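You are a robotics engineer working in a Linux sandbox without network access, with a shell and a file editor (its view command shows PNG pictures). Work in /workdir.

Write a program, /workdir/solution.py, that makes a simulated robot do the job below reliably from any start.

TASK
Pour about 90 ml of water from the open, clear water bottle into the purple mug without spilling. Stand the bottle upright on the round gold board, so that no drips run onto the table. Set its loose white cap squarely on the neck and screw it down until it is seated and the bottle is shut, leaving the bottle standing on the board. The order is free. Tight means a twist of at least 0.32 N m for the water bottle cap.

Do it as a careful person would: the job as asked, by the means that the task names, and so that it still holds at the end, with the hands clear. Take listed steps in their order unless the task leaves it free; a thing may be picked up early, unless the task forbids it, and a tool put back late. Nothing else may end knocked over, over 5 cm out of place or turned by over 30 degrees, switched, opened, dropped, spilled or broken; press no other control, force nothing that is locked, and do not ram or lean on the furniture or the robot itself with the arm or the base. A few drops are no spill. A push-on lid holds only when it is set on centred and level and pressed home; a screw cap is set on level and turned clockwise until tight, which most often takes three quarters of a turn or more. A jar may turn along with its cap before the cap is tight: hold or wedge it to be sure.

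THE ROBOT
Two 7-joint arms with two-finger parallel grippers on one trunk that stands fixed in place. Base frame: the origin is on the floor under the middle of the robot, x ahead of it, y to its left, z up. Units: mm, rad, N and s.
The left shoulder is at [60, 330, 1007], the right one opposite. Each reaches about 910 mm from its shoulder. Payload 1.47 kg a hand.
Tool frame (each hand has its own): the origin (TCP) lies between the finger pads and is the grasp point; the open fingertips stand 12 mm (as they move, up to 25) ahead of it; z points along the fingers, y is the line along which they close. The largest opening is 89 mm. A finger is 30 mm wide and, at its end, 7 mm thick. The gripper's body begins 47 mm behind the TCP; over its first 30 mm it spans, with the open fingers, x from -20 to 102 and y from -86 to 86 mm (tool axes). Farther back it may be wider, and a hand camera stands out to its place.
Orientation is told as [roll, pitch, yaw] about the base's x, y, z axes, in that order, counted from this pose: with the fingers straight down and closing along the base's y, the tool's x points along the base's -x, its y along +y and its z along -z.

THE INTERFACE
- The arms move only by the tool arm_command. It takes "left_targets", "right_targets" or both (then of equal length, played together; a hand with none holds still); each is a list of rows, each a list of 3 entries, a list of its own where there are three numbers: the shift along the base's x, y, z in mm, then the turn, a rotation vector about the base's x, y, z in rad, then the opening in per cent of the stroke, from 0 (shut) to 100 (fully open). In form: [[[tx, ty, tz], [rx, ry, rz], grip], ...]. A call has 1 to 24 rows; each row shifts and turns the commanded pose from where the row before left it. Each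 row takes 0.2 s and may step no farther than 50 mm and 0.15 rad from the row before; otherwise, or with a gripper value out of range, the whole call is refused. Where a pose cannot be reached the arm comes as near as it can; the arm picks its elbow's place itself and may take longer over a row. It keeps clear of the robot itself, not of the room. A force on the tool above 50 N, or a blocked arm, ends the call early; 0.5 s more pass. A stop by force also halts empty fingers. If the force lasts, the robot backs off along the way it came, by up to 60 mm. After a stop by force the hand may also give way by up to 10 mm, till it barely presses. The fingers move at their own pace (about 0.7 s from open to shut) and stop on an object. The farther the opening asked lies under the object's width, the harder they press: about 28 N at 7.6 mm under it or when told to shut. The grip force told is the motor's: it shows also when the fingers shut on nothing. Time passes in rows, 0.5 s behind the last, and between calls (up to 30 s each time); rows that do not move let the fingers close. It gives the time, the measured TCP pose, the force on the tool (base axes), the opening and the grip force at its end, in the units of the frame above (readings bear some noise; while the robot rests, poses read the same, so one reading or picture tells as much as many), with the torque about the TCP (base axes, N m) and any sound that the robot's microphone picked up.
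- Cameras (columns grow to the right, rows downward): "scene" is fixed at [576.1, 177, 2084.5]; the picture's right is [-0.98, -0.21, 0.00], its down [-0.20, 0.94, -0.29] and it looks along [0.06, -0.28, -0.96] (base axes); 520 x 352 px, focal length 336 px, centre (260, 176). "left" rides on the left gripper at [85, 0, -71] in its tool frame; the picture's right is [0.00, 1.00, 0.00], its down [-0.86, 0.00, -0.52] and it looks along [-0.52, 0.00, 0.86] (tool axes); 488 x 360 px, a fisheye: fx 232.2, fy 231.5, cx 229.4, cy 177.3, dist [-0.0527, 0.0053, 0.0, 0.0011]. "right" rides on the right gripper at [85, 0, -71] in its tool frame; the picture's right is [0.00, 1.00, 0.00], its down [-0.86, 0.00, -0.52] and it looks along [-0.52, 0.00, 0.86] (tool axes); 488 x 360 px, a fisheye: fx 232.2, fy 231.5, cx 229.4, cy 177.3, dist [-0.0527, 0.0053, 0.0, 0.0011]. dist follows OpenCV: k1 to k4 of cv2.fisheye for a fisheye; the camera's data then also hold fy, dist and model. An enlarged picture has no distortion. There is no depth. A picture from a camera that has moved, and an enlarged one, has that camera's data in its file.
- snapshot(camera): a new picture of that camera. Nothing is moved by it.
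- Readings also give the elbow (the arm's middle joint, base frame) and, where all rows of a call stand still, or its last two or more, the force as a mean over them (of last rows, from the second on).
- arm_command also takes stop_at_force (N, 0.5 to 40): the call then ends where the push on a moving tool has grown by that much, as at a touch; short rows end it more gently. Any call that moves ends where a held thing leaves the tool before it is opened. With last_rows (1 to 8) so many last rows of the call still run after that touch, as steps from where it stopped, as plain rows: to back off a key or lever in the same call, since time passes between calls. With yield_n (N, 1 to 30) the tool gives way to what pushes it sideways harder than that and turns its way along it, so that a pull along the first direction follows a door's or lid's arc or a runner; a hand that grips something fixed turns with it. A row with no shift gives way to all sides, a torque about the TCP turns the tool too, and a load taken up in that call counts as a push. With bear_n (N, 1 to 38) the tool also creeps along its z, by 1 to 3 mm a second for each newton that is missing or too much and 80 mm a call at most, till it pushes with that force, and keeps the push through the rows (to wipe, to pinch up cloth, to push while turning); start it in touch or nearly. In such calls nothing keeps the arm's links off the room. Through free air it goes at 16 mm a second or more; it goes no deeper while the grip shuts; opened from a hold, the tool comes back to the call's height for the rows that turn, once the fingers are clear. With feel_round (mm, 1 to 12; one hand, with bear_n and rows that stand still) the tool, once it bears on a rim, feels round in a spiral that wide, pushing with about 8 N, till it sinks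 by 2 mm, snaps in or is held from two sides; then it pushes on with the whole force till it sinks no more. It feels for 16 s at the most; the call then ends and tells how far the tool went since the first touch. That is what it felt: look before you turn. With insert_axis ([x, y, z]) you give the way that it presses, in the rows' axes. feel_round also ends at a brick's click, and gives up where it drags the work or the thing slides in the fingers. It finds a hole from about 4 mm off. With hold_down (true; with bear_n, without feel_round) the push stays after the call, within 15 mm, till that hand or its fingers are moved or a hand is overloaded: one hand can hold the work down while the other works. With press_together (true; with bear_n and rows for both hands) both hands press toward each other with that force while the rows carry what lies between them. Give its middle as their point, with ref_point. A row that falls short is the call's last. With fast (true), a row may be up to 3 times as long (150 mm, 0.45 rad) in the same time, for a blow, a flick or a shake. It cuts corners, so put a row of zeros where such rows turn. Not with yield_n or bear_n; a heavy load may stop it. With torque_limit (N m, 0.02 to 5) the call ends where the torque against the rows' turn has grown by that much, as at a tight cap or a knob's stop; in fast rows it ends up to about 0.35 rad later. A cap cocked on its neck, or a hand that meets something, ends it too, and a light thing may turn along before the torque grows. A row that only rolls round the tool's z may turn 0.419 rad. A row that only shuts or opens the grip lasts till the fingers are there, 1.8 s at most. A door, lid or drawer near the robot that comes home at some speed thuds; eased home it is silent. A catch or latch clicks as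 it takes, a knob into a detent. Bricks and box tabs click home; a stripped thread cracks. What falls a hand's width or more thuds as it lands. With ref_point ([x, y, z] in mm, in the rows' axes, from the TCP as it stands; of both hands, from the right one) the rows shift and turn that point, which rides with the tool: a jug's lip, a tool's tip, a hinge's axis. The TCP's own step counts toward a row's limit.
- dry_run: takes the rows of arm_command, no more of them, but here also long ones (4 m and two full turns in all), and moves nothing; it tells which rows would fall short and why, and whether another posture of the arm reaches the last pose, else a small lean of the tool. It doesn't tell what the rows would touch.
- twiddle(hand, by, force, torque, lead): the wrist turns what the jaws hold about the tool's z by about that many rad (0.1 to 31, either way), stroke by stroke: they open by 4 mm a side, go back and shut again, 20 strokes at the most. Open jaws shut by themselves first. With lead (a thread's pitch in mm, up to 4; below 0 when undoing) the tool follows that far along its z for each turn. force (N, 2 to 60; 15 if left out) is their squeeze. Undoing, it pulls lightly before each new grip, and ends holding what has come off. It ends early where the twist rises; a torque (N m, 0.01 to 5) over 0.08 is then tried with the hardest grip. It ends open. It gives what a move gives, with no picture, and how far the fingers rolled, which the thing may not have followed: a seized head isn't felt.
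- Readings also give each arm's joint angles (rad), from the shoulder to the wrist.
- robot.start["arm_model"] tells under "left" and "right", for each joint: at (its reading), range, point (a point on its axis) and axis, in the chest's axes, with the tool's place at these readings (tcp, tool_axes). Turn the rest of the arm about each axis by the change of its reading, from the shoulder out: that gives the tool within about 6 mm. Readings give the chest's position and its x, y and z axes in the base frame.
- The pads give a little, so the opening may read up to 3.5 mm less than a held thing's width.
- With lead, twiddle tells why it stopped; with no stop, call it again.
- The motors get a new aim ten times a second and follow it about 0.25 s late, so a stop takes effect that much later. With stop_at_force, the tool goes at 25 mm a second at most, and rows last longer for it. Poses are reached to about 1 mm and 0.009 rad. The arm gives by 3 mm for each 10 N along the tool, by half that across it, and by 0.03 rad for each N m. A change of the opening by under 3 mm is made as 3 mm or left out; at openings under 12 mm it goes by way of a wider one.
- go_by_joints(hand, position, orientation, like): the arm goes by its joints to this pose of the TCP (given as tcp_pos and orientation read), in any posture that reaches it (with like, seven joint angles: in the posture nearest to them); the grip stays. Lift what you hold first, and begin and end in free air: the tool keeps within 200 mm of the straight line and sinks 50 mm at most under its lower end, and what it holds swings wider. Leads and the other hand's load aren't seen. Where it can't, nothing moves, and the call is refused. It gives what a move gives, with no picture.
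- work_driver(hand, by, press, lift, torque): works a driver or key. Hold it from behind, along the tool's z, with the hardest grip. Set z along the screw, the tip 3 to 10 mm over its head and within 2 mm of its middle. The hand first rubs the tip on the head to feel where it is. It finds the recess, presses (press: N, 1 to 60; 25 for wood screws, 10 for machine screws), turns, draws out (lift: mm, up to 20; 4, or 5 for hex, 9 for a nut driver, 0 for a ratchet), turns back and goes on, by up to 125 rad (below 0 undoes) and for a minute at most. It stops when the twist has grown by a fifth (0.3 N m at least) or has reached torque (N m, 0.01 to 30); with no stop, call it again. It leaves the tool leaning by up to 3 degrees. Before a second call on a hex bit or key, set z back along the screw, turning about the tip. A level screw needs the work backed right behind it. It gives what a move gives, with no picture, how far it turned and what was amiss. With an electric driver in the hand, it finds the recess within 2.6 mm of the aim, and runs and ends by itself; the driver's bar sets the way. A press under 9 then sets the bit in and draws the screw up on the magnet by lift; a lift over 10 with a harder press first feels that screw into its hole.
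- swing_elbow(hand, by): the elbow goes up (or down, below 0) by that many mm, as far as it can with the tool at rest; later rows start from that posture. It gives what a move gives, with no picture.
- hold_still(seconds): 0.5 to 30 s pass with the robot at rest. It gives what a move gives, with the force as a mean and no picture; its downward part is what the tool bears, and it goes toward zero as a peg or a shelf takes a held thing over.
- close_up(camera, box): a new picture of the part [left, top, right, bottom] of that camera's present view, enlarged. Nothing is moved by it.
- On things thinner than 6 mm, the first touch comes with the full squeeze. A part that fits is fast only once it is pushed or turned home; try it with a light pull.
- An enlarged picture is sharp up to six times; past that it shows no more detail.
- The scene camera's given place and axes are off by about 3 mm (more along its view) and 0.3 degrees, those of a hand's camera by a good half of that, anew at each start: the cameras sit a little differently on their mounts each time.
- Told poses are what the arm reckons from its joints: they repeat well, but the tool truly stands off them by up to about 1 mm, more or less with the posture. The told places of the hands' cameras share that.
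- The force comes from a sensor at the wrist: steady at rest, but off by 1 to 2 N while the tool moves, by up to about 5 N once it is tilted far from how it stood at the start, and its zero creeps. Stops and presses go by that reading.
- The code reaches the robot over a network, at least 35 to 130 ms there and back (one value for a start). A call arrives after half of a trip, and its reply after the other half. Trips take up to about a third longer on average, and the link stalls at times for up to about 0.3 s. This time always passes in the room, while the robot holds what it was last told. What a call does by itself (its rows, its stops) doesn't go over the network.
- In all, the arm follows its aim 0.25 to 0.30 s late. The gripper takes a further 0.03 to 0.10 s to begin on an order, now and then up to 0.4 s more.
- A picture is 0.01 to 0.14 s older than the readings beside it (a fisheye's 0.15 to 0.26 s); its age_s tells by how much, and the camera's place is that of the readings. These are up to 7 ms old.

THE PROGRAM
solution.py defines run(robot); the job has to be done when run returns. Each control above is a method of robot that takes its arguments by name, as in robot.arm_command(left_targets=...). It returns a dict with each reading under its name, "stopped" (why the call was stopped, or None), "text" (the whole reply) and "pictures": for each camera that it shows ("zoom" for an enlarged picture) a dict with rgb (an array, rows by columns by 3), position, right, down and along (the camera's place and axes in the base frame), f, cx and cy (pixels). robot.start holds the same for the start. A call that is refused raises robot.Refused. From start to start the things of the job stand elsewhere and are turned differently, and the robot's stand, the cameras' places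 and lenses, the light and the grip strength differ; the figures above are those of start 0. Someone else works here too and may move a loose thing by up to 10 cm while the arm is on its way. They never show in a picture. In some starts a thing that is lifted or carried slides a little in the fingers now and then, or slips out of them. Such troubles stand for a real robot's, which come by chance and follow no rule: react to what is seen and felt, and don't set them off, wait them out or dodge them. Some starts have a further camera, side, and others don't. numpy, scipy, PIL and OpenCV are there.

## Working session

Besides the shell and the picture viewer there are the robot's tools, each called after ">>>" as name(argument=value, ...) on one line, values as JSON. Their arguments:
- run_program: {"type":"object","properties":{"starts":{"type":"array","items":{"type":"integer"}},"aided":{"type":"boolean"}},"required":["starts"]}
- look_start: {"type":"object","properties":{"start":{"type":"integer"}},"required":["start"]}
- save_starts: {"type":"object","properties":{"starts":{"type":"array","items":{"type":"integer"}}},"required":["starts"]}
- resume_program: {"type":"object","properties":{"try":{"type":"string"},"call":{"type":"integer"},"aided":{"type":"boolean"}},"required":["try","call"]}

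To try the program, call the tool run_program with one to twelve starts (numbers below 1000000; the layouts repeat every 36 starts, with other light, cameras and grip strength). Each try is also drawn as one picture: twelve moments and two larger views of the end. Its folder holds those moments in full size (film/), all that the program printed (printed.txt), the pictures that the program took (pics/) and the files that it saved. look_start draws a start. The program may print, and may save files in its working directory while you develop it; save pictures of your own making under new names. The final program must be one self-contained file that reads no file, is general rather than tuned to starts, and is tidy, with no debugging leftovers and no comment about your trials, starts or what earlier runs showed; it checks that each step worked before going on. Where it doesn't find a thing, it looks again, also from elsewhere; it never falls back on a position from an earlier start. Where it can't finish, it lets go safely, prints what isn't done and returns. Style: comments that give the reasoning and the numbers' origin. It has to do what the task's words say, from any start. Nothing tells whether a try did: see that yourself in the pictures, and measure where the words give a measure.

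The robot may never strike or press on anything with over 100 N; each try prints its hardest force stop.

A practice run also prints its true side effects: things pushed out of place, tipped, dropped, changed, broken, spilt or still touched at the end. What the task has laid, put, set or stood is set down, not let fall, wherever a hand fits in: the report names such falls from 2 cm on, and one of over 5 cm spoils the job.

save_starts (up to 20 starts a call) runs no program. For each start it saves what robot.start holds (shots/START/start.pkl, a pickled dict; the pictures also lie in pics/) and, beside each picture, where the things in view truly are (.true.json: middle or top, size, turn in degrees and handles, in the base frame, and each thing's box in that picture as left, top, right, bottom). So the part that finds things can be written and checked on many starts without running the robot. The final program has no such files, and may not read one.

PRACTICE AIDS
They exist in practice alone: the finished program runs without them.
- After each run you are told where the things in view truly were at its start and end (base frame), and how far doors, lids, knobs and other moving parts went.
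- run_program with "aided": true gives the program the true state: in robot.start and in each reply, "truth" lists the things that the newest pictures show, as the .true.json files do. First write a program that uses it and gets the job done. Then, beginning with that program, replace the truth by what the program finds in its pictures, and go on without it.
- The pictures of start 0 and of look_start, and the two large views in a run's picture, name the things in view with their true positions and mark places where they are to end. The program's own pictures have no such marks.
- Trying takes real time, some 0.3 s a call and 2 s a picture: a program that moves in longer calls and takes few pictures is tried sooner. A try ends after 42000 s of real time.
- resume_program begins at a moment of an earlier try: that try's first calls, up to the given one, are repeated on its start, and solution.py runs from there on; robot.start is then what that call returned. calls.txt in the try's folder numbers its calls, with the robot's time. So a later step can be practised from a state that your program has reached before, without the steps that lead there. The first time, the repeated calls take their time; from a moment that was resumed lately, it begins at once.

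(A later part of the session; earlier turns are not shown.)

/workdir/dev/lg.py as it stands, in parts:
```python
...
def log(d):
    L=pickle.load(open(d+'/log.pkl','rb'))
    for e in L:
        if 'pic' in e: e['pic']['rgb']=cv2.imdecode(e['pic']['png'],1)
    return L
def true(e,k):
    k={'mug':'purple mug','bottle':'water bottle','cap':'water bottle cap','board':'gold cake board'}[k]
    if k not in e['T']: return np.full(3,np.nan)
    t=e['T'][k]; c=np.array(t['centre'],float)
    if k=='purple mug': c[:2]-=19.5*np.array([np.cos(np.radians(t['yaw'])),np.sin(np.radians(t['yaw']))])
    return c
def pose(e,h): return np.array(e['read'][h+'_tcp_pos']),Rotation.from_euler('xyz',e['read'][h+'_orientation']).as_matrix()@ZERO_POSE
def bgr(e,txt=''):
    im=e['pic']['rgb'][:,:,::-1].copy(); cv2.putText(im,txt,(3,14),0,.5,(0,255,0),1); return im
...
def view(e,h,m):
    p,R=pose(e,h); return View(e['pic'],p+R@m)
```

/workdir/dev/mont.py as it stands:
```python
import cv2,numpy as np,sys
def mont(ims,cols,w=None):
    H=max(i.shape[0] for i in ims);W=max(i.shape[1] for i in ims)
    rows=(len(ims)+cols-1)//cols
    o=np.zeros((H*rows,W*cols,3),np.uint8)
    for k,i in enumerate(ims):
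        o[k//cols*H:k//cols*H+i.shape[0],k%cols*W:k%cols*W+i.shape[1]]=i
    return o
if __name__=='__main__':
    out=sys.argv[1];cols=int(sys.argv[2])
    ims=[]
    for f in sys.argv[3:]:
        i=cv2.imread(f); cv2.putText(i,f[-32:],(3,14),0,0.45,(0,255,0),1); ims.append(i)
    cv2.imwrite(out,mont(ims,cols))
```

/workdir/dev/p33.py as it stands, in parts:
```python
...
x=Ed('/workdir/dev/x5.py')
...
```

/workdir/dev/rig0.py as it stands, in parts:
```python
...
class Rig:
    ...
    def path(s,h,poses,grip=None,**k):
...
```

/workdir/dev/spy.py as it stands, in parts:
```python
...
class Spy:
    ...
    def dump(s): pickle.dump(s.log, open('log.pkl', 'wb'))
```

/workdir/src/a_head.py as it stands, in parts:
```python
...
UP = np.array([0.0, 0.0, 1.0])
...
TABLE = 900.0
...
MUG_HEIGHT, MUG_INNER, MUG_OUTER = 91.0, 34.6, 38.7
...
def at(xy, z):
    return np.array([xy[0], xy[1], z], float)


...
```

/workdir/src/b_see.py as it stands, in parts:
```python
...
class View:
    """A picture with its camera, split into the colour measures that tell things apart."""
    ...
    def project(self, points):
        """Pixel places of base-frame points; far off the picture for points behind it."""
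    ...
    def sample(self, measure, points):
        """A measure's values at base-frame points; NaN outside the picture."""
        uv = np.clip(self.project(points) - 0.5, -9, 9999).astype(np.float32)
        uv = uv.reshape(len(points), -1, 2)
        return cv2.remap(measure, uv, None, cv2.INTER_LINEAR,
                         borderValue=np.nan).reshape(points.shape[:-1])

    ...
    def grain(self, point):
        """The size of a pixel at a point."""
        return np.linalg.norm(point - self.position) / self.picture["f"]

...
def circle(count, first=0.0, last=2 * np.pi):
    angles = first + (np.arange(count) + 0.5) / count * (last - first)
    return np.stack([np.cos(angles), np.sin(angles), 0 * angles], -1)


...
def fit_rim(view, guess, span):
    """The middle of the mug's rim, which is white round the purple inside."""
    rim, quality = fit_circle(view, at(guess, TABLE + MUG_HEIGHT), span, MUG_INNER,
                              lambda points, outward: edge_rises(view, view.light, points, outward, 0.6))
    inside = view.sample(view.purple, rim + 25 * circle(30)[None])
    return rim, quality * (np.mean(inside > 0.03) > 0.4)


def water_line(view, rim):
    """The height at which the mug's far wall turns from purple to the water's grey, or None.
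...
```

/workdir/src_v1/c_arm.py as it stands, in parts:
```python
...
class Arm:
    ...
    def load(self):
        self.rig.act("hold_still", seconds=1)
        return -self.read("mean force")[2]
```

>>> run_program(starts=[216,217,218,219,220,221,222,223,224,225,226,227], aided=true)

```text
start 216: the program ran to its end; ended at 221 s after 147 calls; force stops 0; side effects: none; picture: runs/027_start216/film.png
truly, at the start (base frame, mm): water bottle middle [520.0, 235.0, 1006.0], turned -71.0 degrees; purple mug middle [606.0, -446.0, 946.0], turned -161.0 degrees; gold cake board middle [867.0, -63.0, 901.0], turned 20.0 degrees; water bottle cap middle [588.0, -118.0, 907.0], turned 0.0 degrees
truly, at the end (base frame, mm): water bottle middle [871.0, -58.0, 1009.0], turned -111.0 degrees; purple mug middle [606.0, -446.0, 946.0], turned -161.0 degrees; gold cake board middle [867.0, -63.0, 901.0], turned 20.0 degrees; water bottle cap middle [871.0, -58.0, 1110.0], turned 88.0 degrees; shaker lid middle [335.0, 780.0, 1093.0], turned 0.0 degrees; shaker cup middle [335.0, 780.0, 1005.0], turned 0.0 degrees
truly, parts that move: gas lighter trigger slides from 0 (shut) to 6 (open) mm: -0 at the start, -0 to -0 on the way, -0 at the end
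W 0 skip 0 RENEW 0 35 74 89 | S T 13.2 4.6 [ 4.8 -0.1  0.1]ok | tw 4.71 | gap57.7 F15 H [ 5.6  0.1 -2.6] q0.40 e2.9 DONE

start 217: the program ran to its end; ended at 268 s after 173 calls; force stops 0; side effects: none; picture: runs/027_start217/film.png
truly, at the start (base frame, mm): water bottle middle [531.0, 107.0, 1006.0], turned 34.0 degrees; purple mug middle [799.0, -344.0, 946.0], turned -171.0 degrees; gold cake board middle [794.0, 57.0, 901.0], turned 174.0 degrees; water bottle cap middle [588.0, -118.0, 907.0], turned 0.0 degrees
truly, at the end (base frame, mm): water bottle middle [789.0, 60.0, 1009.0], turned 29.0 degrees; purple mug middle [799.0, -344.0, 946.0], turned -171.0 degrees; gold cake board middle [794.0, 57.0, 901.0], turned 174.0 degrees; water bottle cap middle [789.0, 60.0, 1110.0], turned 98.0 degrees; shaker lid middle [335.0, 780.0, 1093.0], turned 0.0 degrees; shaker cup middle [335.0, 780.0, 1005.0], turned 0.0 degrees
truly, parts that move: gas lighter trigger slides from 0 (shut) to 6 (open) mm: -0 at the start, -0 to -0 on the way, -0 at the end
W RENEW 0 25 58 85 RENEW | S T 13.7 5.1 [5.8 0.1 0.7]ok | tw 4.55 | gap58.0 F15 H [-6.6  1.6 -9.4] q0.33 e2.2 DONE

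start 218: the program ran to its end; ended at 356 s after 241 calls; force stops 0; side effects: none; picture: runs/027_start218/film.png
truly, at the start (base frame, mm): water bottle middle [539.0, 257.0, 1006.0], turned -109.0 degrees; purple mug middle [633.0, -466.0, 946.0], turned 18.0 degrees; gold cake board middle [859.0, -53.0, 901.0], turned -7.0 degrees; water bottle cap middle [588.0, -118.0, 907.0], turned 0.0 degrees
truly, at the end (base frame, mm): water bottle middle [858.0, -55.0, 1009.0], turned -135.0 degrees; purple mug middle [633.0, -466.0, 946.0], turned 18.0 degrees; gold cake board middle [859.0, -53.0, 901.0], turned -7.0 degrees; water bottle cap middle [858.0, -55.0, 1110.0], turned 89.0 degrees; shaker lid middle [335.0, 780.0, 1093.0], turned 0.0 degrees; shaker cup middle [335.0, 780.0, 1005.0], turned 0.0 degrees
truly, parts that move: gas lighter trigger slides from 0 (shut) to 6 (open) mm: -0 at the start, -0 to -0 on the way, -0 at the end
W RENEW RENEW RENEW 0 0 0 0 50 87 RENEW | S T 13.5 5.1 [ 5.7 -0.3  0.4]ok | tw 4.61 | gap58.3 F17 H [ 7.9  2.9 -2.5] q0.35 e2.5 DONE

start 219: the program ran to its end; ended at 178 s after 108 calls; force stops 0; side effects: none; picture: runs/027_start219/film.png
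truly, at the start (base frame, mm): water bottle middle [705.0, 263.0, 1006.0], turned 88.0 degrees; purple mug middle [675.0, -356.0, 946.0], turned -61.0 degrees; gold cake board middle [778.0, 79.0, 901.0], turned 175.0 degrees; shaker lid middle [335.0, 830.0, 1093.0], turned 0.0 degrees; shaker cup middle [335.0, 830.0, 1005.0], turned 0.0 degrees
truly, at the end (base frame, mm): water bottle middle [780.0, 69.0, 1009.0], turned 81.0 degrees; purple mug middle [675.0, -356.0, 946.0], turned -61.0 degrees; gold cake board middle [778.0, 79.0, 901.0], turned 175.0 degrees; water bottle cap middle [780.0, 69.0, 1110.0], turned 77.0 degrees; shaker lid middle [335.0, 830.0, 1093.0], turned 0.0 degrees
truly, parts that move: gas lighter trigger slides from 0 (shut) to 6 (open) mm: -0 at the start, -0 to -0 on the way, -0 at the end
W 0 0 66 89 | S T 13.8 5.0 [5.  0.4 1.1]ok | tw 4.57 | gap58.5 F15 H [ 8.6  2.2 -0.7] q0.58 e1.7 DONE

start 220: the program ran to its end; ended at 201 s after 117 calls; force stops 0; side effects: none; picture: runs/027_start220/film.png
truly, at the start (base frame, mm): water bottle middle [634.0, 84.0, 1006.0], turned -26.0 degrees; purple mug middle [638.0, -408.0, 946.0], turned -154.0 degrees; gold cake board middle [853.0, -17.0, 901.0], turned 84.0 degrees; water bottle cap middle [638.0, -118.0, 907.0], turned 0.0 degrees
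truly, at the end (base frame, mm): water bottle middle [853.0, -21.0, 1009.0], turned -30.0 degrees; purple mug middle [638.0, -408.0, 946.0], turned -154.0 degrees; gold cake board middle [853.0, -17.0, 901.0], turned 84.0 degrees; water bottle cap middle [853.0, -21.0, 1110.0], turned 94.0 degrees; shaker lid middle [385.0, 780.0, 1093.0], turned 0.0 degrees; shaker cup middle [385.0, 780.0, 1005.0], turned 0.0 degrees
truly, parts that move: gas lighter trigger slides from 0 (shut) to 6 (open) mm: -0 at the start, -0 to -0 on the way, -0 at the end
W 0 17 63 83 87 | S T 13.9 5.4 [5.8 0.3 0.6]ok | tw 4.59 | gap58.0 F16 H [14.1  3.   0.4] q0.62 e1.7 DONE

start 221: the program ran to its end; ended at 364 s after 250 calls; force stops 0; side effects: none; picture: runs/027_start221/film.png
truly, at the start (base frame, mm): water bottle middle [914.0, 168.0, 1006.0], turned 122.0 degrees; purple mug middle [333.0, -92.0, 946.0], turned 156.0 degrees; gold cake board middle [897.0, -124.0, 901.0], turned -39.0 degrees; water bottle cap middle [544.0, 137.0, 907.0], turned -45.0 degrees
truly, at the end (base frame, mm): water bottle middle [900.0, -122.0, 1009.0], turned 66.0 degrees; purple mug middle [333.0, -92.0, 946.0], turned 156.0 degrees; gold cake board middle [897.0, -124.0, 901.0], turned -39.0 degrees; water bottle cap middle [900.0, -122.0, 1110.0], turned 8.0 degrees
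truly, parts that move: gas lighter trigger slides from 0 (shut) to 6 (open) mm: -0 at the start, -0 to -0 on the way, -0 at the end
W RENEW 0 43 46 105 RENEW | S pl T 0.6 T 10.2 11.4 [ 2.7 -0.8  1.6]ok | tw 4.57 | gap58.9 F15 H [ 7.4  1.3 -2. ] q0.24 e8.9 ['the mug holds 105 ml, not 90']

start 222: the program ran to its end; ended at 192 s after 110 calls; force stops 0; side effects: none; picture: runs/027_start222/film.png
truly, at the start (base frame, mm): water bottle middle [712.0, 257.0, 1006.0], turned 50.0 degrees; purple mug middle [856.0, -502.0, 946.0], turned 21.0 degrees; gold cake board middle [862.0, -56.0, 901.0], turned 90.0 degrees; shaker lid middle [385.0, 780.0, 1093.0], turned 0.0 degrees; shaker cup middle [385.0, 780.0, 1005.0], turned 0.0 degrees; sanitiser spray trigger middle [332.0, 950.0, 1145.0], turned to -0.0 degrees (shut 0.0, open 20.0); sanitiser spray middle [295.0, 950.0, 1055.0], turned -180.0 degrees; sponge middle [425.0, 905.0, 940.0]; soap dish middle [425.0, 905.0, 947.0], turned 0.0 degrees; red spatula middle [652.0, 796.0, 971.0], turned 0.0 degrees; small cake pan middle [50.0, 780.0, 946.0], turned 0.0 degrees
truly, at the end (base frame, mm): water bottle middle [861.0, -55.0, 1009.0], turned 19.0 degrees; purple mug middle [856.0, -502.0, 946.0], turned 21.0 degrees; gold cake board middle [862.0, -56.0, 901.0], turned 90.0 degrees; water bottle cap middle [861.0, -55.0, 1110.0], turned 75.0 degrees; shaker lid middle [385.0, 780.0, 1093.0], turned 0.0 degrees; shaker cup middle [385.0, 780.0, 1005.0], turned 0.0 degrees
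truly, parts that move: sanitiser spray trigger turns from 0 (shut) to 20 (open) degrees: -0 at the start, -0 to -0 on the way, -0 at the end; gas lighter trigger slides from 0 (shut) to 6 (open) mm: -0 at the start, -0 to -0 on the way, -0 at the end
W 0 38 79 85 | S T 13.5 13.5 [ 5.  -1.6  0.8]ok | tw 4.62 | gap58.0 F15 H [12.6  4.1 -1. ] q0.60 e1.9 DONE

start 223: the program ran to its end; ended at 221 s after 120 calls; force stops 0; side effects: none; picture: runs/027_start223/film.png
truly, at the start (base frame, mm): water bottle middle [597.0, 143.0, 1006.0], turned -10.0 degrees; purple mug middle [739.0, -191.0, 946.0], turned 63.0 degrees; gold cake board middle [814.0, 26.0, 901.0], turned 178.0 degrees
truly, at the end (base frame, mm): water bottle middle [810.0, 25.0, 1009.0], turned -43.0 degrees; purple mug middle [739.0, -191.0, 946.0], turned 63.0 degrees; gold cake board middle [814.0, 26.0, 901.0], turned 177.0 degrees; water bottle cap middle [810.0, 25.0, 1110.0], turned 73.0 degrees; shaker lid middle [385.0, 830.0, 1093.0], turned 0.0 degrees
truly, parts that move: gas lighter trigger slides from 0 (shut) to 6 (open) mm: -0 at the start, -0 to -0 on the way, -0 at the end
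W 0 0 59 89 | S T 14.3 14.7 [14.5 -1.1  0.3]NO 14.3 14.4 [6.  1.1 1.5]ok | tw 4.70 | gap58.3 F13 H [ 9.8  1.1 -2.7] q0.56 e2.1 DONE

start 224: the program ran to its end; ended at 185 s after 113 calls; force stops 0; side effects: none; picture: runs/027_start224/film.png
truly, at the start (base frame, mm): water bottle middle [665.0, 185.0, 1006.0], turned 3.0 degrees; purple mug middle [553.0, -398.0, 946.0], turned -5.0 degrees; gold cake board middle [954.0, -196.0, 901.0], turned -162.0 degrees; water bottle cap middle [588.0, -118.0, 907.0], turned 0.0 degrees
truly, at the end (base frame, mm): water bottle middle [940.0, -201.0, 1009.0], turned -33.0 degrees; purple mug middle [553.0, -398.0, 946.0], turned -5.0 degrees; gold cake board middle [954.0, -196.0, 901.0], turned -162.0 degrees; water bottle cap middle [940.0, -201.0, 1110.0], turned 71.0 degrees
truly, parts that move: gas lighter trigger slides from 0 (shut) to 6 (open) mm: -0 at the start, -0 to -0 on the way, -0 at the end
W 0 30 77 89 | S T 14.5 5.3 [ 5.2  0.1 -0.2]ok | tw 4.73 | gap59.7 F13 H [15.1  2.8  0.6] q0.65 e1.6 DONE

start 225: the program ran to its end; ended at 179 s after 110 calls; force stops 0; side effects: none; picture: runs/027_start225/film.png
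truly, at the start (base frame, mm): water bottle middle [559.0, 18.0, 1006.0], turned -20.0 degrees; purple mug middle [715.0, -512.0, 946.0], turned -69.0 degrees; gold cake board middle [911.0, -122.0, 901.0], turned -161.0 degrees
truly, at the end (base frame, mm): water bottle middle [912.0, -124.0, 1009.0], turned -38.0 degrees; purple mug middle [715.0, -512.0, 946.0], turned -69.0 degrees; gold cake board middle [911.0, -122.0, 901.0], turned -161.0 degrees; water bottle cap middle [912.0, -124.0, 1110.0], turned 83.0 degrees; shaker lid middle [335.0, 780.0, 1093.0], turned 0.0 degrees; shaker cup middle [335.0, 780.0, 1005.0], turned 0.0 degrees
truly, parts that move: gas lighter trigger slides from 0 (shut) to 6 (open) mm: -0 at the start, -0 to -0 on the way, -0 at the end
W 0 0 66 86 | S T 14.0 5.5 [5.7 0.2 0.2]ok | tw 4.61 | gap58.5 F16 H [14.8  3.4  0.2] q0.62 e1.9 DONE

start 226: the program ran to its end; ended at 343 s after 236 calls; force stops 0; side effects: none; picture: runs/027_start226/film.png
truly, at the start (base frame, mm): water bottle middle [580.0, 161.0, 1006.0], turned -133.0 degrees; purple mug middle [564.0, -497.0, 946.0], turned -153.0 degrees; gold cake board middle [854.0, -59.0, 901.0], turned -108.0 degrees; water bottle cap middle [588.0, -118.0, 907.0], turned 0.0 degrees
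truly, at the end (base frame, mm): water bottle middle [855.0, -58.0, 1009.0], turned -160.0 degrees; purple mug middle [564.0, -497.0, 946.0], turned -153.0 degrees; gold cake board middle [854.0, -59.0, 901.0], turned -108.0 degrees; water bottle cap middle [855.0, -58.0, 1110.0], turned 91.0 degrees; shaker lid middle [335.0, 780.0, 1093.0], turned 0.0 degrees; shaker cup middle [335.0, 780.0, 1005.0], turned 0.0 degrees
truly, parts that move: gas lighter trigger slides from 0 (shut) to 6 (open) mm: -0 at the start, -0 to -0 on the way, -0 at the end
W RENEW RENEW 0 13 52 skip 53 RENEW RENEW 53 96 | S T 13.3 4.8 [5.1 0.5 0.1]ok | tw 4.59 | gap58.0 F15 H [-1.9  0.2 -2.6] q0.13 e6.0 DONE

start 227: the program ran to its end; ended at 365 s after 244 calls; force stops 0; side effects: none; picture: runs/027_start227/film.png
truly, at the start (base frame, mm): water bottle middle [628.0, 270.0, 1006.0], turned 90.0 degrees; purple mug middle [876.0, -365.0, 946.0], turned -113.0 degrees; gold cake board middle [758.0, -27.0, 901.0], turned -83.0 degrees; shaker lid middle [335.0, 830.0, 1093.0], turned 0.0 degrees; shaker cup middle [335.0, 830.0, 1005.0], turned 0.0 degrees; water bottle cap middle [588.0, -68.0, 907.0], turned 0.0 degrees; sanitiser spray middle [245.0, 1000.0, 1055.0], turned -180.0 degrees; red spatula middle [602.0, 846.0, 971.0], turned 0.0 degrees
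truly, at the end (base frame, mm): water bottle middle [765.0, -22.0, 1009.0], turned 76.0 degrees; purple mug middle [876.0, -365.0, 946.0], turned -113.0 degrees; gold cake board middle [758.0, -27.0, 901.0], turned -83.0 degrees; water bottle cap middle [765.0, -22.0, 1110.0], turned 77.0 degrees; shaker lid middle [335.0, 830.0, 1093.0], turned 0.0 degrees
truly, parts that move: gas lighter trigger slides from 0 (shut) to 6 (open) mm: -0 at the start, -0 to -0 on the way, -0 at the end
W RENEW 0 0 0 30 78 RENEW 78 93 RENEW RENEW | S T 13.7 13.4 [5.  0.6 1.7]ok | tw 4.57 | gap58.5 F17 H [12.2  3.5 -0.1] q0.41 e2.6 DONE
```

```bash
cd /workdir; cat > dev/v37.py <<'E'
import sys; sys.path.insert(0,'/workdir/dev')
from lg import *
L=log(sys.argv[1]); ims=[]
for i,e in enumerate(L):
    if e['name']=='hold_still' and 'tip' in e['stack']:
        p,R=pose(e,'right'); t=e['T']['water bottle']; q=L[i-1]
        print(i,e['t'],'hand%.1f'%np.degrees(np.arccos(R[2,0])),'true tilt',t['tilt'],t['foot_top_z'],'B',R.T@(true(e,'bottle')-p),'Fz',e['read']['right_mean force'][2],np.array(e['read']['right_joint angles']))
    if e['name']=='close_up' and 'measure_water' in e['stack']:
        v=View(e['pic']); rim,q=fit_rim(v,true(e,'mug'),15); h=water_line(v,rim); print(i,'line',h,'q%.2f'%q)
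        im=bgr(e,f'{i} {h}')
        if h is not None:
            for u in v.project(at(rim,900+h)+MUG_INNER*circle(40)): cv2.circle(im,tuple(u.astype(int)),1,(0,0,255),-1)
        ims.append(cv2.resize(im,(400,400)))
cv2.imwrite('/tmp/m.png',np.hstack(ims[-4:]))
E
python3 dev/v37.py runs/027_start221
```

```text
111 line 2.25 q0.83
115 131.7 hand87.4 true tilt 88 [969.0, 1063.0] B [-5.1  0.4  5.4] Fz -2.31 [-0.4 -0.6  0.2  3.   1.4  1.9 -0.9]
119 line 16.75 q0.79
123 147.0 hand89.6 true tilt 90 [975.0, 1062.0] B [-5.1  0.7  5.1] Fz -2.15 [-0.4 -0.7  0.2  3.   1.4  1.9 -0.9]
127 line 17.25 q0.80
131 162.2 hand93.0 true tilt 93 [973.0, 1069.0] B [-9.3  0.5  5.5] Fz -1.53 [-0.4 -0.5  0.2  3.   1.3  1.9 -0.9]
135 line 35.0 q0.80
```

View /tmp/m.png

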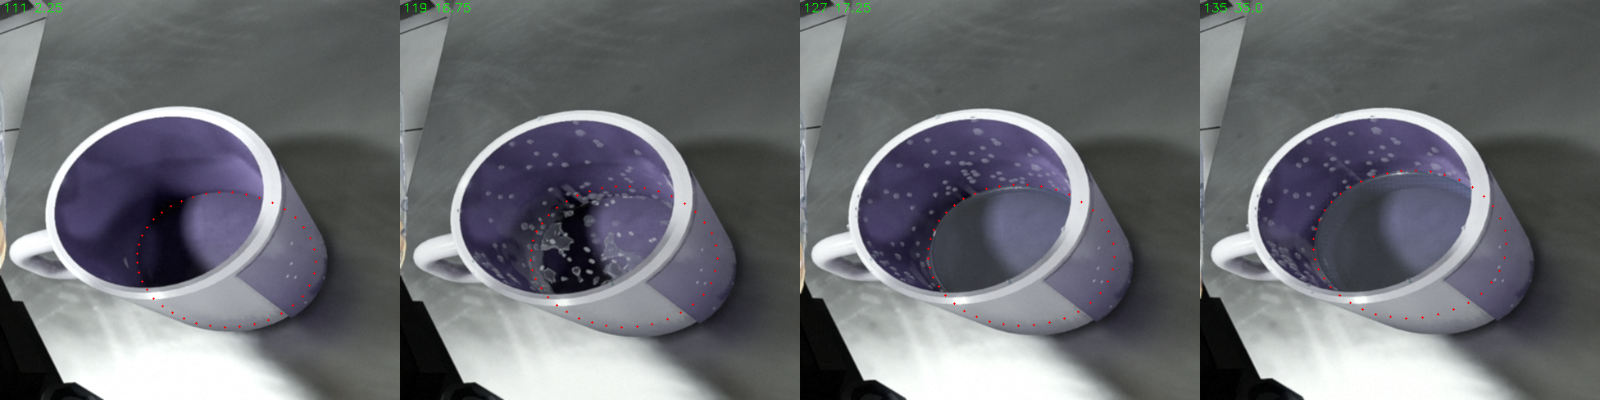

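```bash
cd /workdir; cat > dev/v38.py <<'E'
import sys; sys.path.insert(0,'/workdir/dev')
from lg import *
out=[]
for d in sorted(glob.glob('runs/01[89]_start*')+glob.glob('runs/02*_start*')+glob.glob('runs/03*_start*')):
    try: L=pickle.load(open(d+'/log.pkl','rb'))
    except Exception: continue
    n=0
    for i,e in enumerate(L):
        if e['name']=='hold_still' and 'tip' in e['stack']: n+=1
        if e['name']=='close_up' and 'measure_water' in e['stack']:
            pic=dict(e['pic']); pic['rgb']=cv2.imdecode(pic['png'],1); v=View(pic); rim,q=fit_rim(v,true(e,'mug'),12)
            if q>0.6: out.append(dict(run=d[5:],i=i,n=n,pic=e['pic'],rim=rim))
pickle.dump(out,open('/tmp/mugs.pkl','wb')); print(len(out))
E
python3 dev/v38.py; cat > dev/v39.py <<'E'
import sys; sys.path.insert(0,'/workdir/dev')
from lg import *
M=pickle.load(open('/tmp/mugs.pkl','rb')); R=[]
for m in M:
    pic=dict(m['pic']); pic['rgb']=cv2.imdecode(pic['png'],1); view=View(pic); rim=m['rim']
    far = np.arctan2(*(rim - view.position)[1::-1]); heights = np.arange(-4, 75, 0.25)
    wall = at(rim, TABLE) + MUG_INNER * circle(40, far - 0.55, far + 0.55) + heights[:, None, None] * UP
    purple = np.percentile(np.nan_to_num(view.sample(view.purple, wall)), 65, axis=1)
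    light = np.median(np.nan_to_num(view.sample(view.light, wall)), axis=1)
    rise = np.correlate(purple, np.repeat([-1, 1], 12) / 12, "valid") / np.median(purple[-60:])
    k=rise.argmax()+12
    m.update(h=heights[k],rise=rise.max(),dl=light[k:k+12].mean()-light[max(0,k-12):k].mean(),below=purple[max(0,k-16):k-4].mean()/np.median(purple[-60:]),purple=purple,light=light)
pickle.dump(M,open('/tmp/mugs2.pkl','wb'))
for name,sel in (('empty',lambda m:m['n']==0),('h<8',lambda m:m['n'] and m['h']<8),('8-14',lambda m:m['n'] and 8<=m['h']<14),('14-22',lambda m:m['n'] and 14<=m['h']<22),('22+',lambda m:m['n'] and m['h']>=22)):
    S=[m for m in M if sel(m)]; print(name,len(S),'rise',np.percentile([m['rise']*100 for m in S],[0,5,50,100]),'dl',np.percentile([m['dl']*100 for m in S],[0,50,95,100]))
for m in M:
    if m['h']>5 and (m['rise']<0.4 or m['n']==0): print(m['run'],m['i'],m['n'],m['h'],'rise%.2f dl%.2f below%.2f'%(m['rise'],m['dl'],m['below']))
E
python3 dev/v39.py | head -70
```

```text
229
empty 58 rise [ 1.4  3.3  9.6 18.4] dl [-25.9 -18.    6.6   9.1]
h<8 9 rise [ 6.7  7.6 12.8 24.7] dl [-22.1 -15.3  -6.2  -5.5]
8-14 31 rise [ 6.   6.4 29.5 48.1] dl [-53.  -12.9   0.7   5.3]
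14-22 30 rise [ 6.8 12.6 28.6 52.1] dl [-42.5  -6.9  -1.9   4.5]
22+ 101 rise [ 4.3 21.  35.  73.1] dl [-48.7 -10.7  -2.    1.1]
018_start25 80 1 10.0 rise0.24 dl-0.15 below0.64
018_start25 88 2 19.5 rise0.26 dl-0.04 below0.64
018_start25 96 3 30.25 rise0.31 dl-0.06 below0.55
018_start3 37 1 11.5 rise0.06 dl-0.00 below0.91
018_start3 45 2 18.75 rise0.33 dl-0.09 below0.50
018_start3 53 3 29.5 rise0.35 dl-0.11 below0.49
018_start31 34 1 11.75 rise0.38 dl-0.12 below0.41
018_start31 42 2 26.0 rise0.40 dl-0.16 below0.45
018_start31 50 3 31.0 rise0.37 dl-0.14 below0.45
018_start8 34 1 18.0 rise0.25 dl-0.02 below0.57
018_start8 42 2 31.75 rise0.36 dl-0.10 below0.47
019_start14 34 1 12.25 rise0.33 dl-0.12 below0.47
019_start14 42 2 26.5 rise0.39 dl-0.16 below0.46
019_start14 50 3 28.25 rise0.38 dl-0.16 below0.49
019_start14 58 4 29.5 rise0.39 dl-0.14 below0.49
019_start20 34 1 5.5 rise0.19 dl-0.15 below0.59
019_start20 42 2 20.75 rise0.29 dl-0.04 below0.56
019_start20 50 3 29.5 rise0.27 dl-0.03 below0.58
019_start25 80 1 13.5 rise0.24 dl-0.13 below0.67
019_start25 88 2 24.5 rise0.35 dl-0.07 below0.53
019_start25 96 3 31.25 rise0.36 dl-0.08 below0.54
019_start28 34 1 19.5 rise0.20 dl-0.03 below0.63
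019_start28 42 2 30.75 rise0.28 dl-0.07 below0.52
019_start3 34 1 20.75 rise0.33 dl-0.11 below0.44
019_start3 42 2 29.25 rise0.35 dl-0.10 below0.50
019_start30 35 1 13.25 rise0.25 dl-0.14 below0.56
019_start30 43 2 26.75 rise0.39 dl-0.15 below0.42
019_start33 34 1 11.25 rise0.35 dl-0.13 below0.48
019_start33 42 2 24.75 rise0.35 dl-0.11 below0.55
019_start33 50 3 31.5 rise0.35 dl-0.10 below0.57
019_start8 34 1 9.75 rise0.06 dl0.02 below0.84
019_start8 42 2 22.25 rise0.37 dl-0.14 below0.47
019_start8 50 3 32.5 rise0.37 dl-0.09 below0.50
020_start10 34 1 15.5 rise0.07 dl-0.04 below0.86
020_start10 42 2 19.0 rise0.29 dl-0.05 below0.61
020_start10 50 3 29.0 rise0.29 dl-0.04 below0.58
020_start11 34 1 13.25 rise0.31 dl-0.38 below0.40
020_start11 42 2 27.5 rise0.29 dl-0.21 below0.43
020_start12 26 0 33.25 rise0.01 dl0.07 below1.06
020_start13 35 1 13.75 rise0.30 dl-0.23 below0.40
020_start15 34 1 14.25 rise0.40 dl-0.17 below0.43
020_start5 80 0 10.25 rise0.09 dl0.09 below1.15
020_start5 88 1 14.0 rise0.37 dl-0.31 below0.28
020_start8 42 2 23.25 rise0.38 dl-0.11 below0.48
020_start8 50 3 32.0 rise0.39 dl-0.11 below0.49
020_start9 34 1 12.5 rise0.30 dl-0.05 below0.47
020_start9 42 2 26.5 rise0.32 dl-0.06 below0.53
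020_start9 50 3 30.75 rise0.35 dl-0.09 below0.52
021_start0 34 1 9.75 rise0.33 dl-0.10 below0.49
021_start0 42 2 24.0 rise0.28 dl-0.05 below0.59
021_start0 50 3 31.75 rise0.27 dl-0.07 below0.62
021_start1 42 2 23.5 rise0.34 dl-0.17 below0.41
021_start12 26 0 34.0 rise0.02 dl0.07 below1.06
021_start12 34 1 16.25 rise0.40 dl-0.26 below0.32
021_start15 34 1 12.0 rise0.19 dl-0.18 below0.63
021_start15 42 2 27.5 rise0.28 dl-0.15 below0.53
021_start18 35 1 10.75 rise0.19 dl-0.09 below0.67
021_start18 43 2 23.75 rise0.23 dl-0.02 below0.62
021_start18 51 3 29.25 rise0.32 dl-0.06 below0.56
021_start18 59 4 30.25 rise0.34 dl-0.08 below0.55
021_start2 35 1 10.25 rise0.24 dl-0.12 below0.64
021_start2 43 2 21.25 rise0.29 dl-0.07 below0.56
021_start2 51 3 30.25 rise0.31 dl-0.08 below0.55
021_start21 34 1 7.25 rise0.07 dl-0.10 below0.86
021_start21 42 2 26.0 rise0.35 dl-0.09 below0.49
```

```bash
cd /workdir; cat > dev/v40.py <<'E'
import sys; sys.path.insert(0,'/workdir/dev')
from lg import *
M=pickle.load(open('/tmp/mugs2.pkl','rb'))
def chans(pic):
    rgb = cv2.GaussianBlur(pic["rgb"].astype(np.float32), (0, 0), 0.7)
    some = rgb[::4, ::4].reshape(-1, 3); some = some[(some.min(1) > 35) & (some.max(1) < 240)]
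    rgb /= np.clip(np.median(some / some[:, 1:2], 0), 0.8, 1.25); return cv2.split(rgb)
for m in M:
    pic=dict(m['pic']); pic['rgb']=cv2.imdecode(pic['png'],1); view=View(pic); rim=m['rim']; r,g,b=chans(pic)
    far = np.arctan2(*(rim - view.position)[1::-1]); heights = np.arange(-4, 75, 0.25)
    wall = at(rim, TABLE) + MUG_INNER * circle(40, far - 0.55, far + 0.55) + heights[:, None, None] * UP
    m['v']={}
    for c in (40,10,0.1):
        meas=(np.minimum(b - g, b - r + 2 * (r - g))/(r+g+b+c)).astype(np.float32)
        P=np.nan_to_num(view.sample(meas,wall))
        for pc in (65,80):
            p=np.percentile(P,pc,axis=1)
            rise = np.correlate(p, np.repeat([-1, 1], 12) / 12, "valid") / np.median(p[-60:])
            m['v'][c,pc]=(heights[rise.argmax()+12],rise.max(),p/np.median(p[-60:]))
pickle.dump(M,open('/tmp/mugs3.pkl','wb'))
import matplotlib
E
sed -i '$d' dev/v40.py; python3 dev/v40.py; cat > dev/v41.py <<'E'
import sys; sys.path.insert(0,'/workdir/dev')
from lg import *
M=pickle.load(open('/tmp/mugs3.pkl','rb'))
sel=[m for m in M if m['n'] and (m['rise']<0.22 or m['h']<11 or (m['run']=='027_start221' and m['n']==1))]
print(len(sel)); ims=[]
for m in sel[-35:]:
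    pic=dict(m['pic']); pic['rgb']=cv2.imdecode(pic['png'],1); v=View(pic); u=v.project(at(m['rim'],935)).astype(int); s=int(42/v.grain(m['rim']))
    im=cv2.getRectSubPix(pic['rgb'][:,:,::-1].copy(),(2*s,2*s),(float(u[0]),float(u[1]))); im=cv2.resize(im,(220,220),interpolation=cv2.INTER_AREA)
    a,b=m['v'][40,65],m['v'][0.1,65]
    for k,t in enumerate((f"{m['run'][:3]}/{m['run'][9:]} n{m['n']}",f'{a[0]} {a[1]:.2f}|{b[0]} {b[1]:.2f}')): cv2.putText(im,t,(2,14+198*k),0,.5,(0,255,0),1)
    ims.append(im)
while len(ims)%7: ims.append(0*ims[0])
cv2.imwrite('/tmp/m.png',np.vstack([np.hstack(ims[i:i+7]) for i in range(0,len(ims),7)]))
for k in M[0]['v']:
    print(k,'empty',np.percentile([m['v'][k][1]*100 for m in M if m['n']==0],[50,90,100]),'full',np.percentile([m['v'][k][1]*100 for m in M if m['n'] and m['h']>17.5 and m['rise']>0.15],[0,5,50]),'dh',np.percentile([m['v'][k][0]-m['h'] for m in M if m['n'] and m['h']>17.5 and m['rise']>0.15],[0,5,50,95,100]))
E
python3 dev/v41.py
```

```text
35
(40, 65) empty [ 9.6 14.  18.4] full [20.3 22.9 34.8] dh [0. 0. 0. 0. 0.]
(40, 80) empty [ 9.9 13.9 20.6] full [21.  24.6 33.2] dh [-1.  -0.5  0.   0.2  0.5]
(10, 65) empty [13.6 18.1 25.3] full [20.3 22.9 35.6] dh [-0.2  0.   0.   0.2  0.2]
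(10, 80) empty [13.4 17.6 27.8] full [21.2 24.8 33. ] dh [-1.  -0.5  0.   0.2  0.5]
(0.1, 65) empty [15.5 20.6 32. ] full [20.1 22.8 35.8] dh [-0.2  0.   0.   0.2  0.2]
(0.1, 80) empty [15.5 22.4 37.3] full [21.1 25.  33.4] dh [-1.  -0.5  0.   0.2  0.5]
```

View /tmp/m.png

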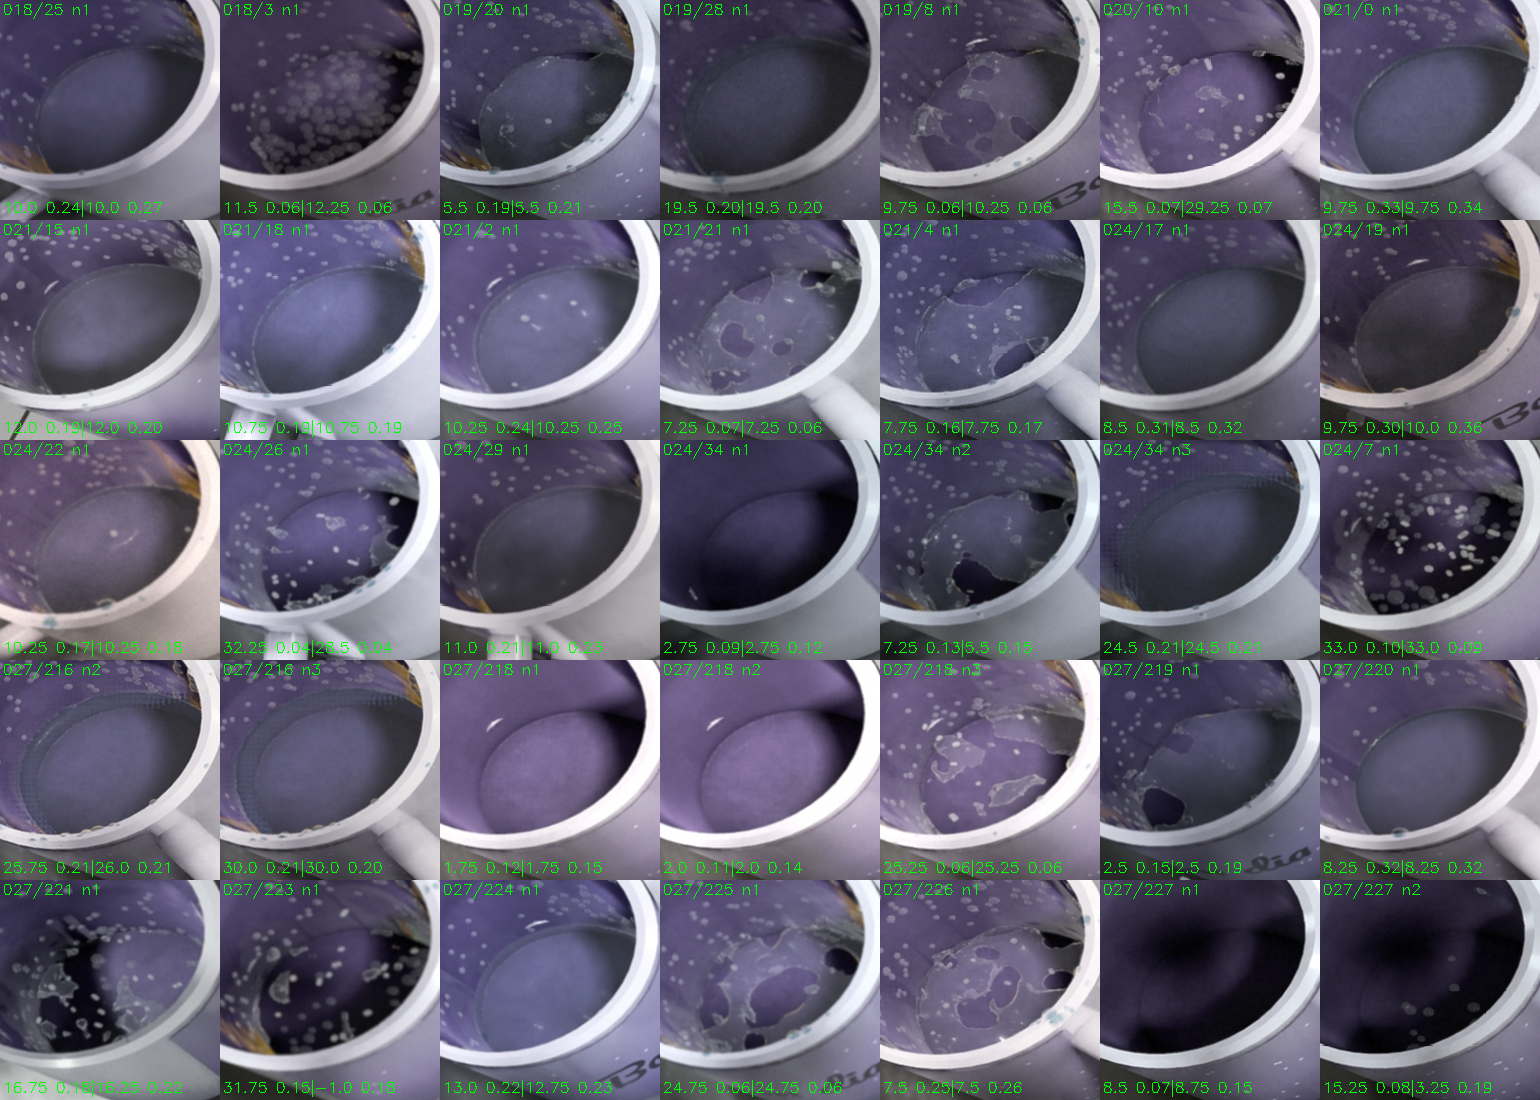

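```bash
cd /workdir; cat > dev/v42.py <<'E'
import sys; sys.path.insert(0,'/workdir/dev')
from lg import *
M=pickle.load(open('/tmp/mugs3.pkl','rb'))
NOT={('018_start3',1),('019_start8',1),('020_start10',1),('021_start21',1),('024_start26',1),('024_start34',1),('024_start34',2),('024_start7',1),('027_start218',1),('027_start218',2),('027_start218',3),('027_start219',1),('027_start221',1),('027_start223',1),('027_start225',1),('027_start227',1),('027_start227',2)}
PART={('027_start226',1),('021_start4',1),('019_start20',1)}
heights = np.arange(-4, 75, 0.25); F={}
for m in M:
    k=(m['run'],m['n']); m['lab']='no' if m['n']==0 or k in NOT else 'part' if k in PART else 'yes'
    pic=dict(m['pic']); pic['rgb']=cv2.imdecode(pic['png'],1); view=View(pic); rim=m['rim']
    far = np.arctan2(*(rim - view.position)[1::-1]); m['f']={}
    for arc in (0.55,0.8):
        wall = at(rim, TABLE) + MUG_INNER * circle(60, far - arc, far + arc) + heights[:, None, None] * UP
        P=np.nan_to_num(view.sample(view.purple, wall)); ref=np.median(np.percentile(P,65,axis=1)[-60:])
        for w in (12,20):
            ker=(np.repeat([-1,1],w)/w).astype(np.float32)[:,None]
            S=cv2.filter2D(P.astype(np.float32),-1,ker,borderType=cv2.BORDER_REPLICATE)/ref
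            for pc in (30,50): m['f']['step',arc,w,pc]=np.percentile(S,pc,axis=1)
            for pc in (65,85):
                m['f']['pct',arc,w,pc]=cv2.filter2D(np.percentile(P,pc,axis=1).astype(np.float32)[:,None],-1,ker,borderType=cv2.BORDER_REPLICATE)[:,0]/ref
    # the surface itself at the found height: far half of the disc
    h=max(m['h'],4); pts=at(rim,TABLE+h)+circle(60,far-1.2,far+1.2)[None]*np.arange(0,31,0.7)[:,None,None]
    Lg=view.sample(view.light,pts); Pp=view.sample(view.purple,pts)
    hp=view.sample(np.abs(cv2.GaussianBlur(view.light,(0,0),0.5/view.grain(rim))-cv2.GaussianBlur(view.light,(0,0),2/view.grain(rim))),pts)
    m['g']=dict(rough=np.nanmean(hp)*100,sat=np.nanpercentile(Pp,85)/ref*100,dark=(np.nanpercentile(Lg,5)-np.median(m['light'][-60:]))*100)
for k in M[0]['f']:
    no=sorted((m['f'][k][heights>9].max()*100 for m in M if m['lab']=='no'))[-3:]
    yes=sorted((m['f'][k][abs(heights-m['h'])<1.5].max()*100 for m in M if m['lab']=='yes'))[:3]
    print(k,np.array(no),np.array(yes))
for g in M[0]['g']:
    print(g,'empty',np.percentile([m['g'][g] for m in M if m['n']==0],[0,50,100]),'drops',np.sort([m['g'][g] for m in M if m['n'] and m['lab']=='no']),'yes',np.percentile([m['g'][g] for m in M if m['lab']=='yes'],[0,5,50,95,100]))
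print([(m['run'],m['n'],m['h'],round(m['rise'],2)) for m in M if m['lab']=='yes' and m['rise']<0.19])
pickle.dump(M,open('/tmp/mugs4.pkl','wb'))
E
python3 dev/v42.py
```

```text
('step', 0.55, 12, 30) [5.3 5.4 6. ] [14.  14.4 16.8]
('step', 0.55, 12, 50) [10.1 11.8 12.8] [17.  18.9 19.3]
('pct', 0.55, 12, 65) [ 9.6 14.6 15.9] [17.5 18.9 19.1]
('pct', 0.55, 12, 85) [ 9.2  9.3 37.5] [19.5 20.  21.5]
('step', 0.55, 20, 30) [7.1 7.2 8.4] [17.  18.5 20.4]
('step', 0.55, 20, 50) [14.7 14.8 19.7] [20.8 21.7 24.4]
('pct', 0.55, 20, 65) [12.2 19.3 19.5] [22.1 22.7 24.5]
('pct', 0.55, 20, 85) [12.4 13.3 44.2] [24.3 24.9 25.2]
('step', 0.8, 12, 30) [3.  3.1 3.5] [12.9 15.  15.5]
('step', 0.8, 12, 50) [8.1 8.3 8.9] [16.2 18.7 18.8]
('pct', 0.8, 12, 65) [11.3 14.6 20.5] [16.5 17.8 18.3]
('pct', 0.8, 12, 85) [ 9.1 12.  26.7] [18.3 19.2 20. ]
('step', 0.8, 20, 30) [5.5 5.9 7.5] [17.1 19.2 19.2]
('step', 0.8, 20, 50) [13.4 13.7 14.1] [19.4 21.5 22.6]
('pct', 0.8, 20, 65) [13.5 18.3 24.8] [21.2 21.9 22.1]
('pct', 0.8, 20, 85) [11.6 15.8 33.8] [23.1 23.1 24. ]
rough empty [1.2 2.1 4.2] drops [ 1.2  1.2  2.1  2.5  3.6  3.8  3.8  3.9  3.9  4.   4.1  4.5  4.9  7.9 12.  12.6 14.4] yes [0.7 0.8 1.  1.4 1.6]
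sat empty [ 92.7 108.  134.5] drops [ 66.8  70.3  85.5  92.1  93.1  95.8  96.   96.9  97.2  98.6 101.  108.9 111.4 113.6 120.  123.8 124. ] yes [46.1 50.2 66.2 72.5 73.3]
dark empty [-133.4  -70.7   13.3] drops [-121.5 -121.  -119.1 -102.9  -99.4  -96.3  -81.3  -43.1  -37.   -13.3   -7.4   -5.3   -1.2   -0.8    1.1    2.7    8.7] yes [-36.3 -33.2  -6.1  16.3  25.1]
[('021_start15', 1, np.float64(12.0), np.float64(0.19)), ('021_start18', 1, np.float64(10.75), np.float64(0.19)), ('024_start22', 1, np.float64(10.25), np.float64(0.17))]
```

```bash
cd /workdir; cat > dev/v43.py <<'E'
import sys; sys.path.insert(0,'/workdir/dev')
from lg import *
M=pickle.load(open('/tmp/mugs4.pkl','rb')); heights = np.arange(-4, 75, 0.25); R={}
for m in M:
    pic=dict(m['pic']); pic['rgb']=cv2.imdecode(pic['png'],1); view=View(pic); rim=m['rim']
    far = np.arctan2(*(rim - view.position)[1::-1])
    for arc in (0.7,0.8,0.9):
        wall = at(rim, TABLE) + MUG_INNER * circle(60, far - arc, far + arc) + heights[:, None, None] * UP
        P=np.nan_to_num(view.sample(view.purple, wall))
        S=np.apply_along_axis(np.correlate,0,P,np.repeat([-1,1],12)/12)/np.median(P[-60:])
        for pc in (20,30,40):
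            r=np.percentile(S,pc,axis=1); R.setdefault((arc,pc),[]).append((m['lab'],heights[r.argmax()+12],r.max(),r[heights[12:-11]>9].max(),m['h'],m['run'],m['n']))
for k,v in R.items():
    y=[x for x in v if x[0]=='yes']; n=[x for x in v if x[0]=='no']; dh=np.array([x[1]-x[4] for x in y])
    print(k,'no>9',np.sort([x[3]*100 for x in n])[-2:],'no any',sorted((round(x[2]*100),float(x[1])) for x in n)[-2:],'yes',np.sort([x[2]*100 for x in y])[:3],'dh',np.round(np.percentile(dh*10,[0,5,50,95,100])),'mean%.2f'%dh[[x[4]>24 for x in y]].mean())
print([(x[5],x[6],float(x[1]),round(x[2],2)) for x in R[0.8,30] if x[0]!='yes' and x[2]>0.06 and x[1]>4.5])
E
python3 dev/v43.py
```

```text
(0.7, 20) no>9 [2.5 2.8] no any [(11, 3.75), (12, 2.5)] yes [12.8 12.9 14.4] dh [-12.  -8.  -2.   2.  10.] mean-0.17
(0.7, 30) no>9 [4.7 5.8] no any [(12, 3.5), (12, 3.5)] yes [13.9 15.1 16.4] dh [-8. -6.  0.  2.  8.] mean-0.14
(0.7, 40) no>9 [6.3 7.5] no any [(14, 4.25), (17, 3.0)] yes [15.8 17.5 18.2] dh [-8. -5.  0.  2.  5.] mean-0.11
(0.8, 20) no>9 [1.9 2. ] no any [(11, 2.75), (12, 2.75)] yes [11.9 13.5 13.7] dh [-12.  -8.  -2.   2.  12.] mean-0.20
(0.8, 30) no>9 [3.2 3.5] no any [(12, 2.75), (12, 3.0)] yes [13.  15.2 15.9] dh [-8. -6. -2.  2. 12.] mean-0.16
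(0.8, 40) no>9 [5.9 6.2] no any [(12, 3.5), (13, 2.75)] yes [14.5 17.1 17.6] dh [-12.  -6.   0.   2.   5.] mean-0.13
(0.9, 20) no>9 [1.8 1.9] no any [(10, 2.75), (11, 2.75)] yes [11.7 12.3 12.6] dh [-15. -10.  -2.   4.   8.] mean-0.26
(0.9, 30) no>9 [3.  3.3] no any [(11, 3.5), (12, 2.5)] yes [13.2 14.3 15. ] dh [-12.  -8.  -2.   2.   5.] mean-0.21
(0.9, 40) no>9 [5.5 6.3] no any [(12, 2.75), (12, 3.0)] yes [13.8 16.2 16.6] dh [-10.  -8.  -2.   2.  10.] mean-0.16
[('019_start20', 1, 6.75, np.float64(0.09)), ('021_start21', 1, 6.75, np.float64(0.09)), ('027_start226', 1, 8.25, np.float64(0.12))]
```

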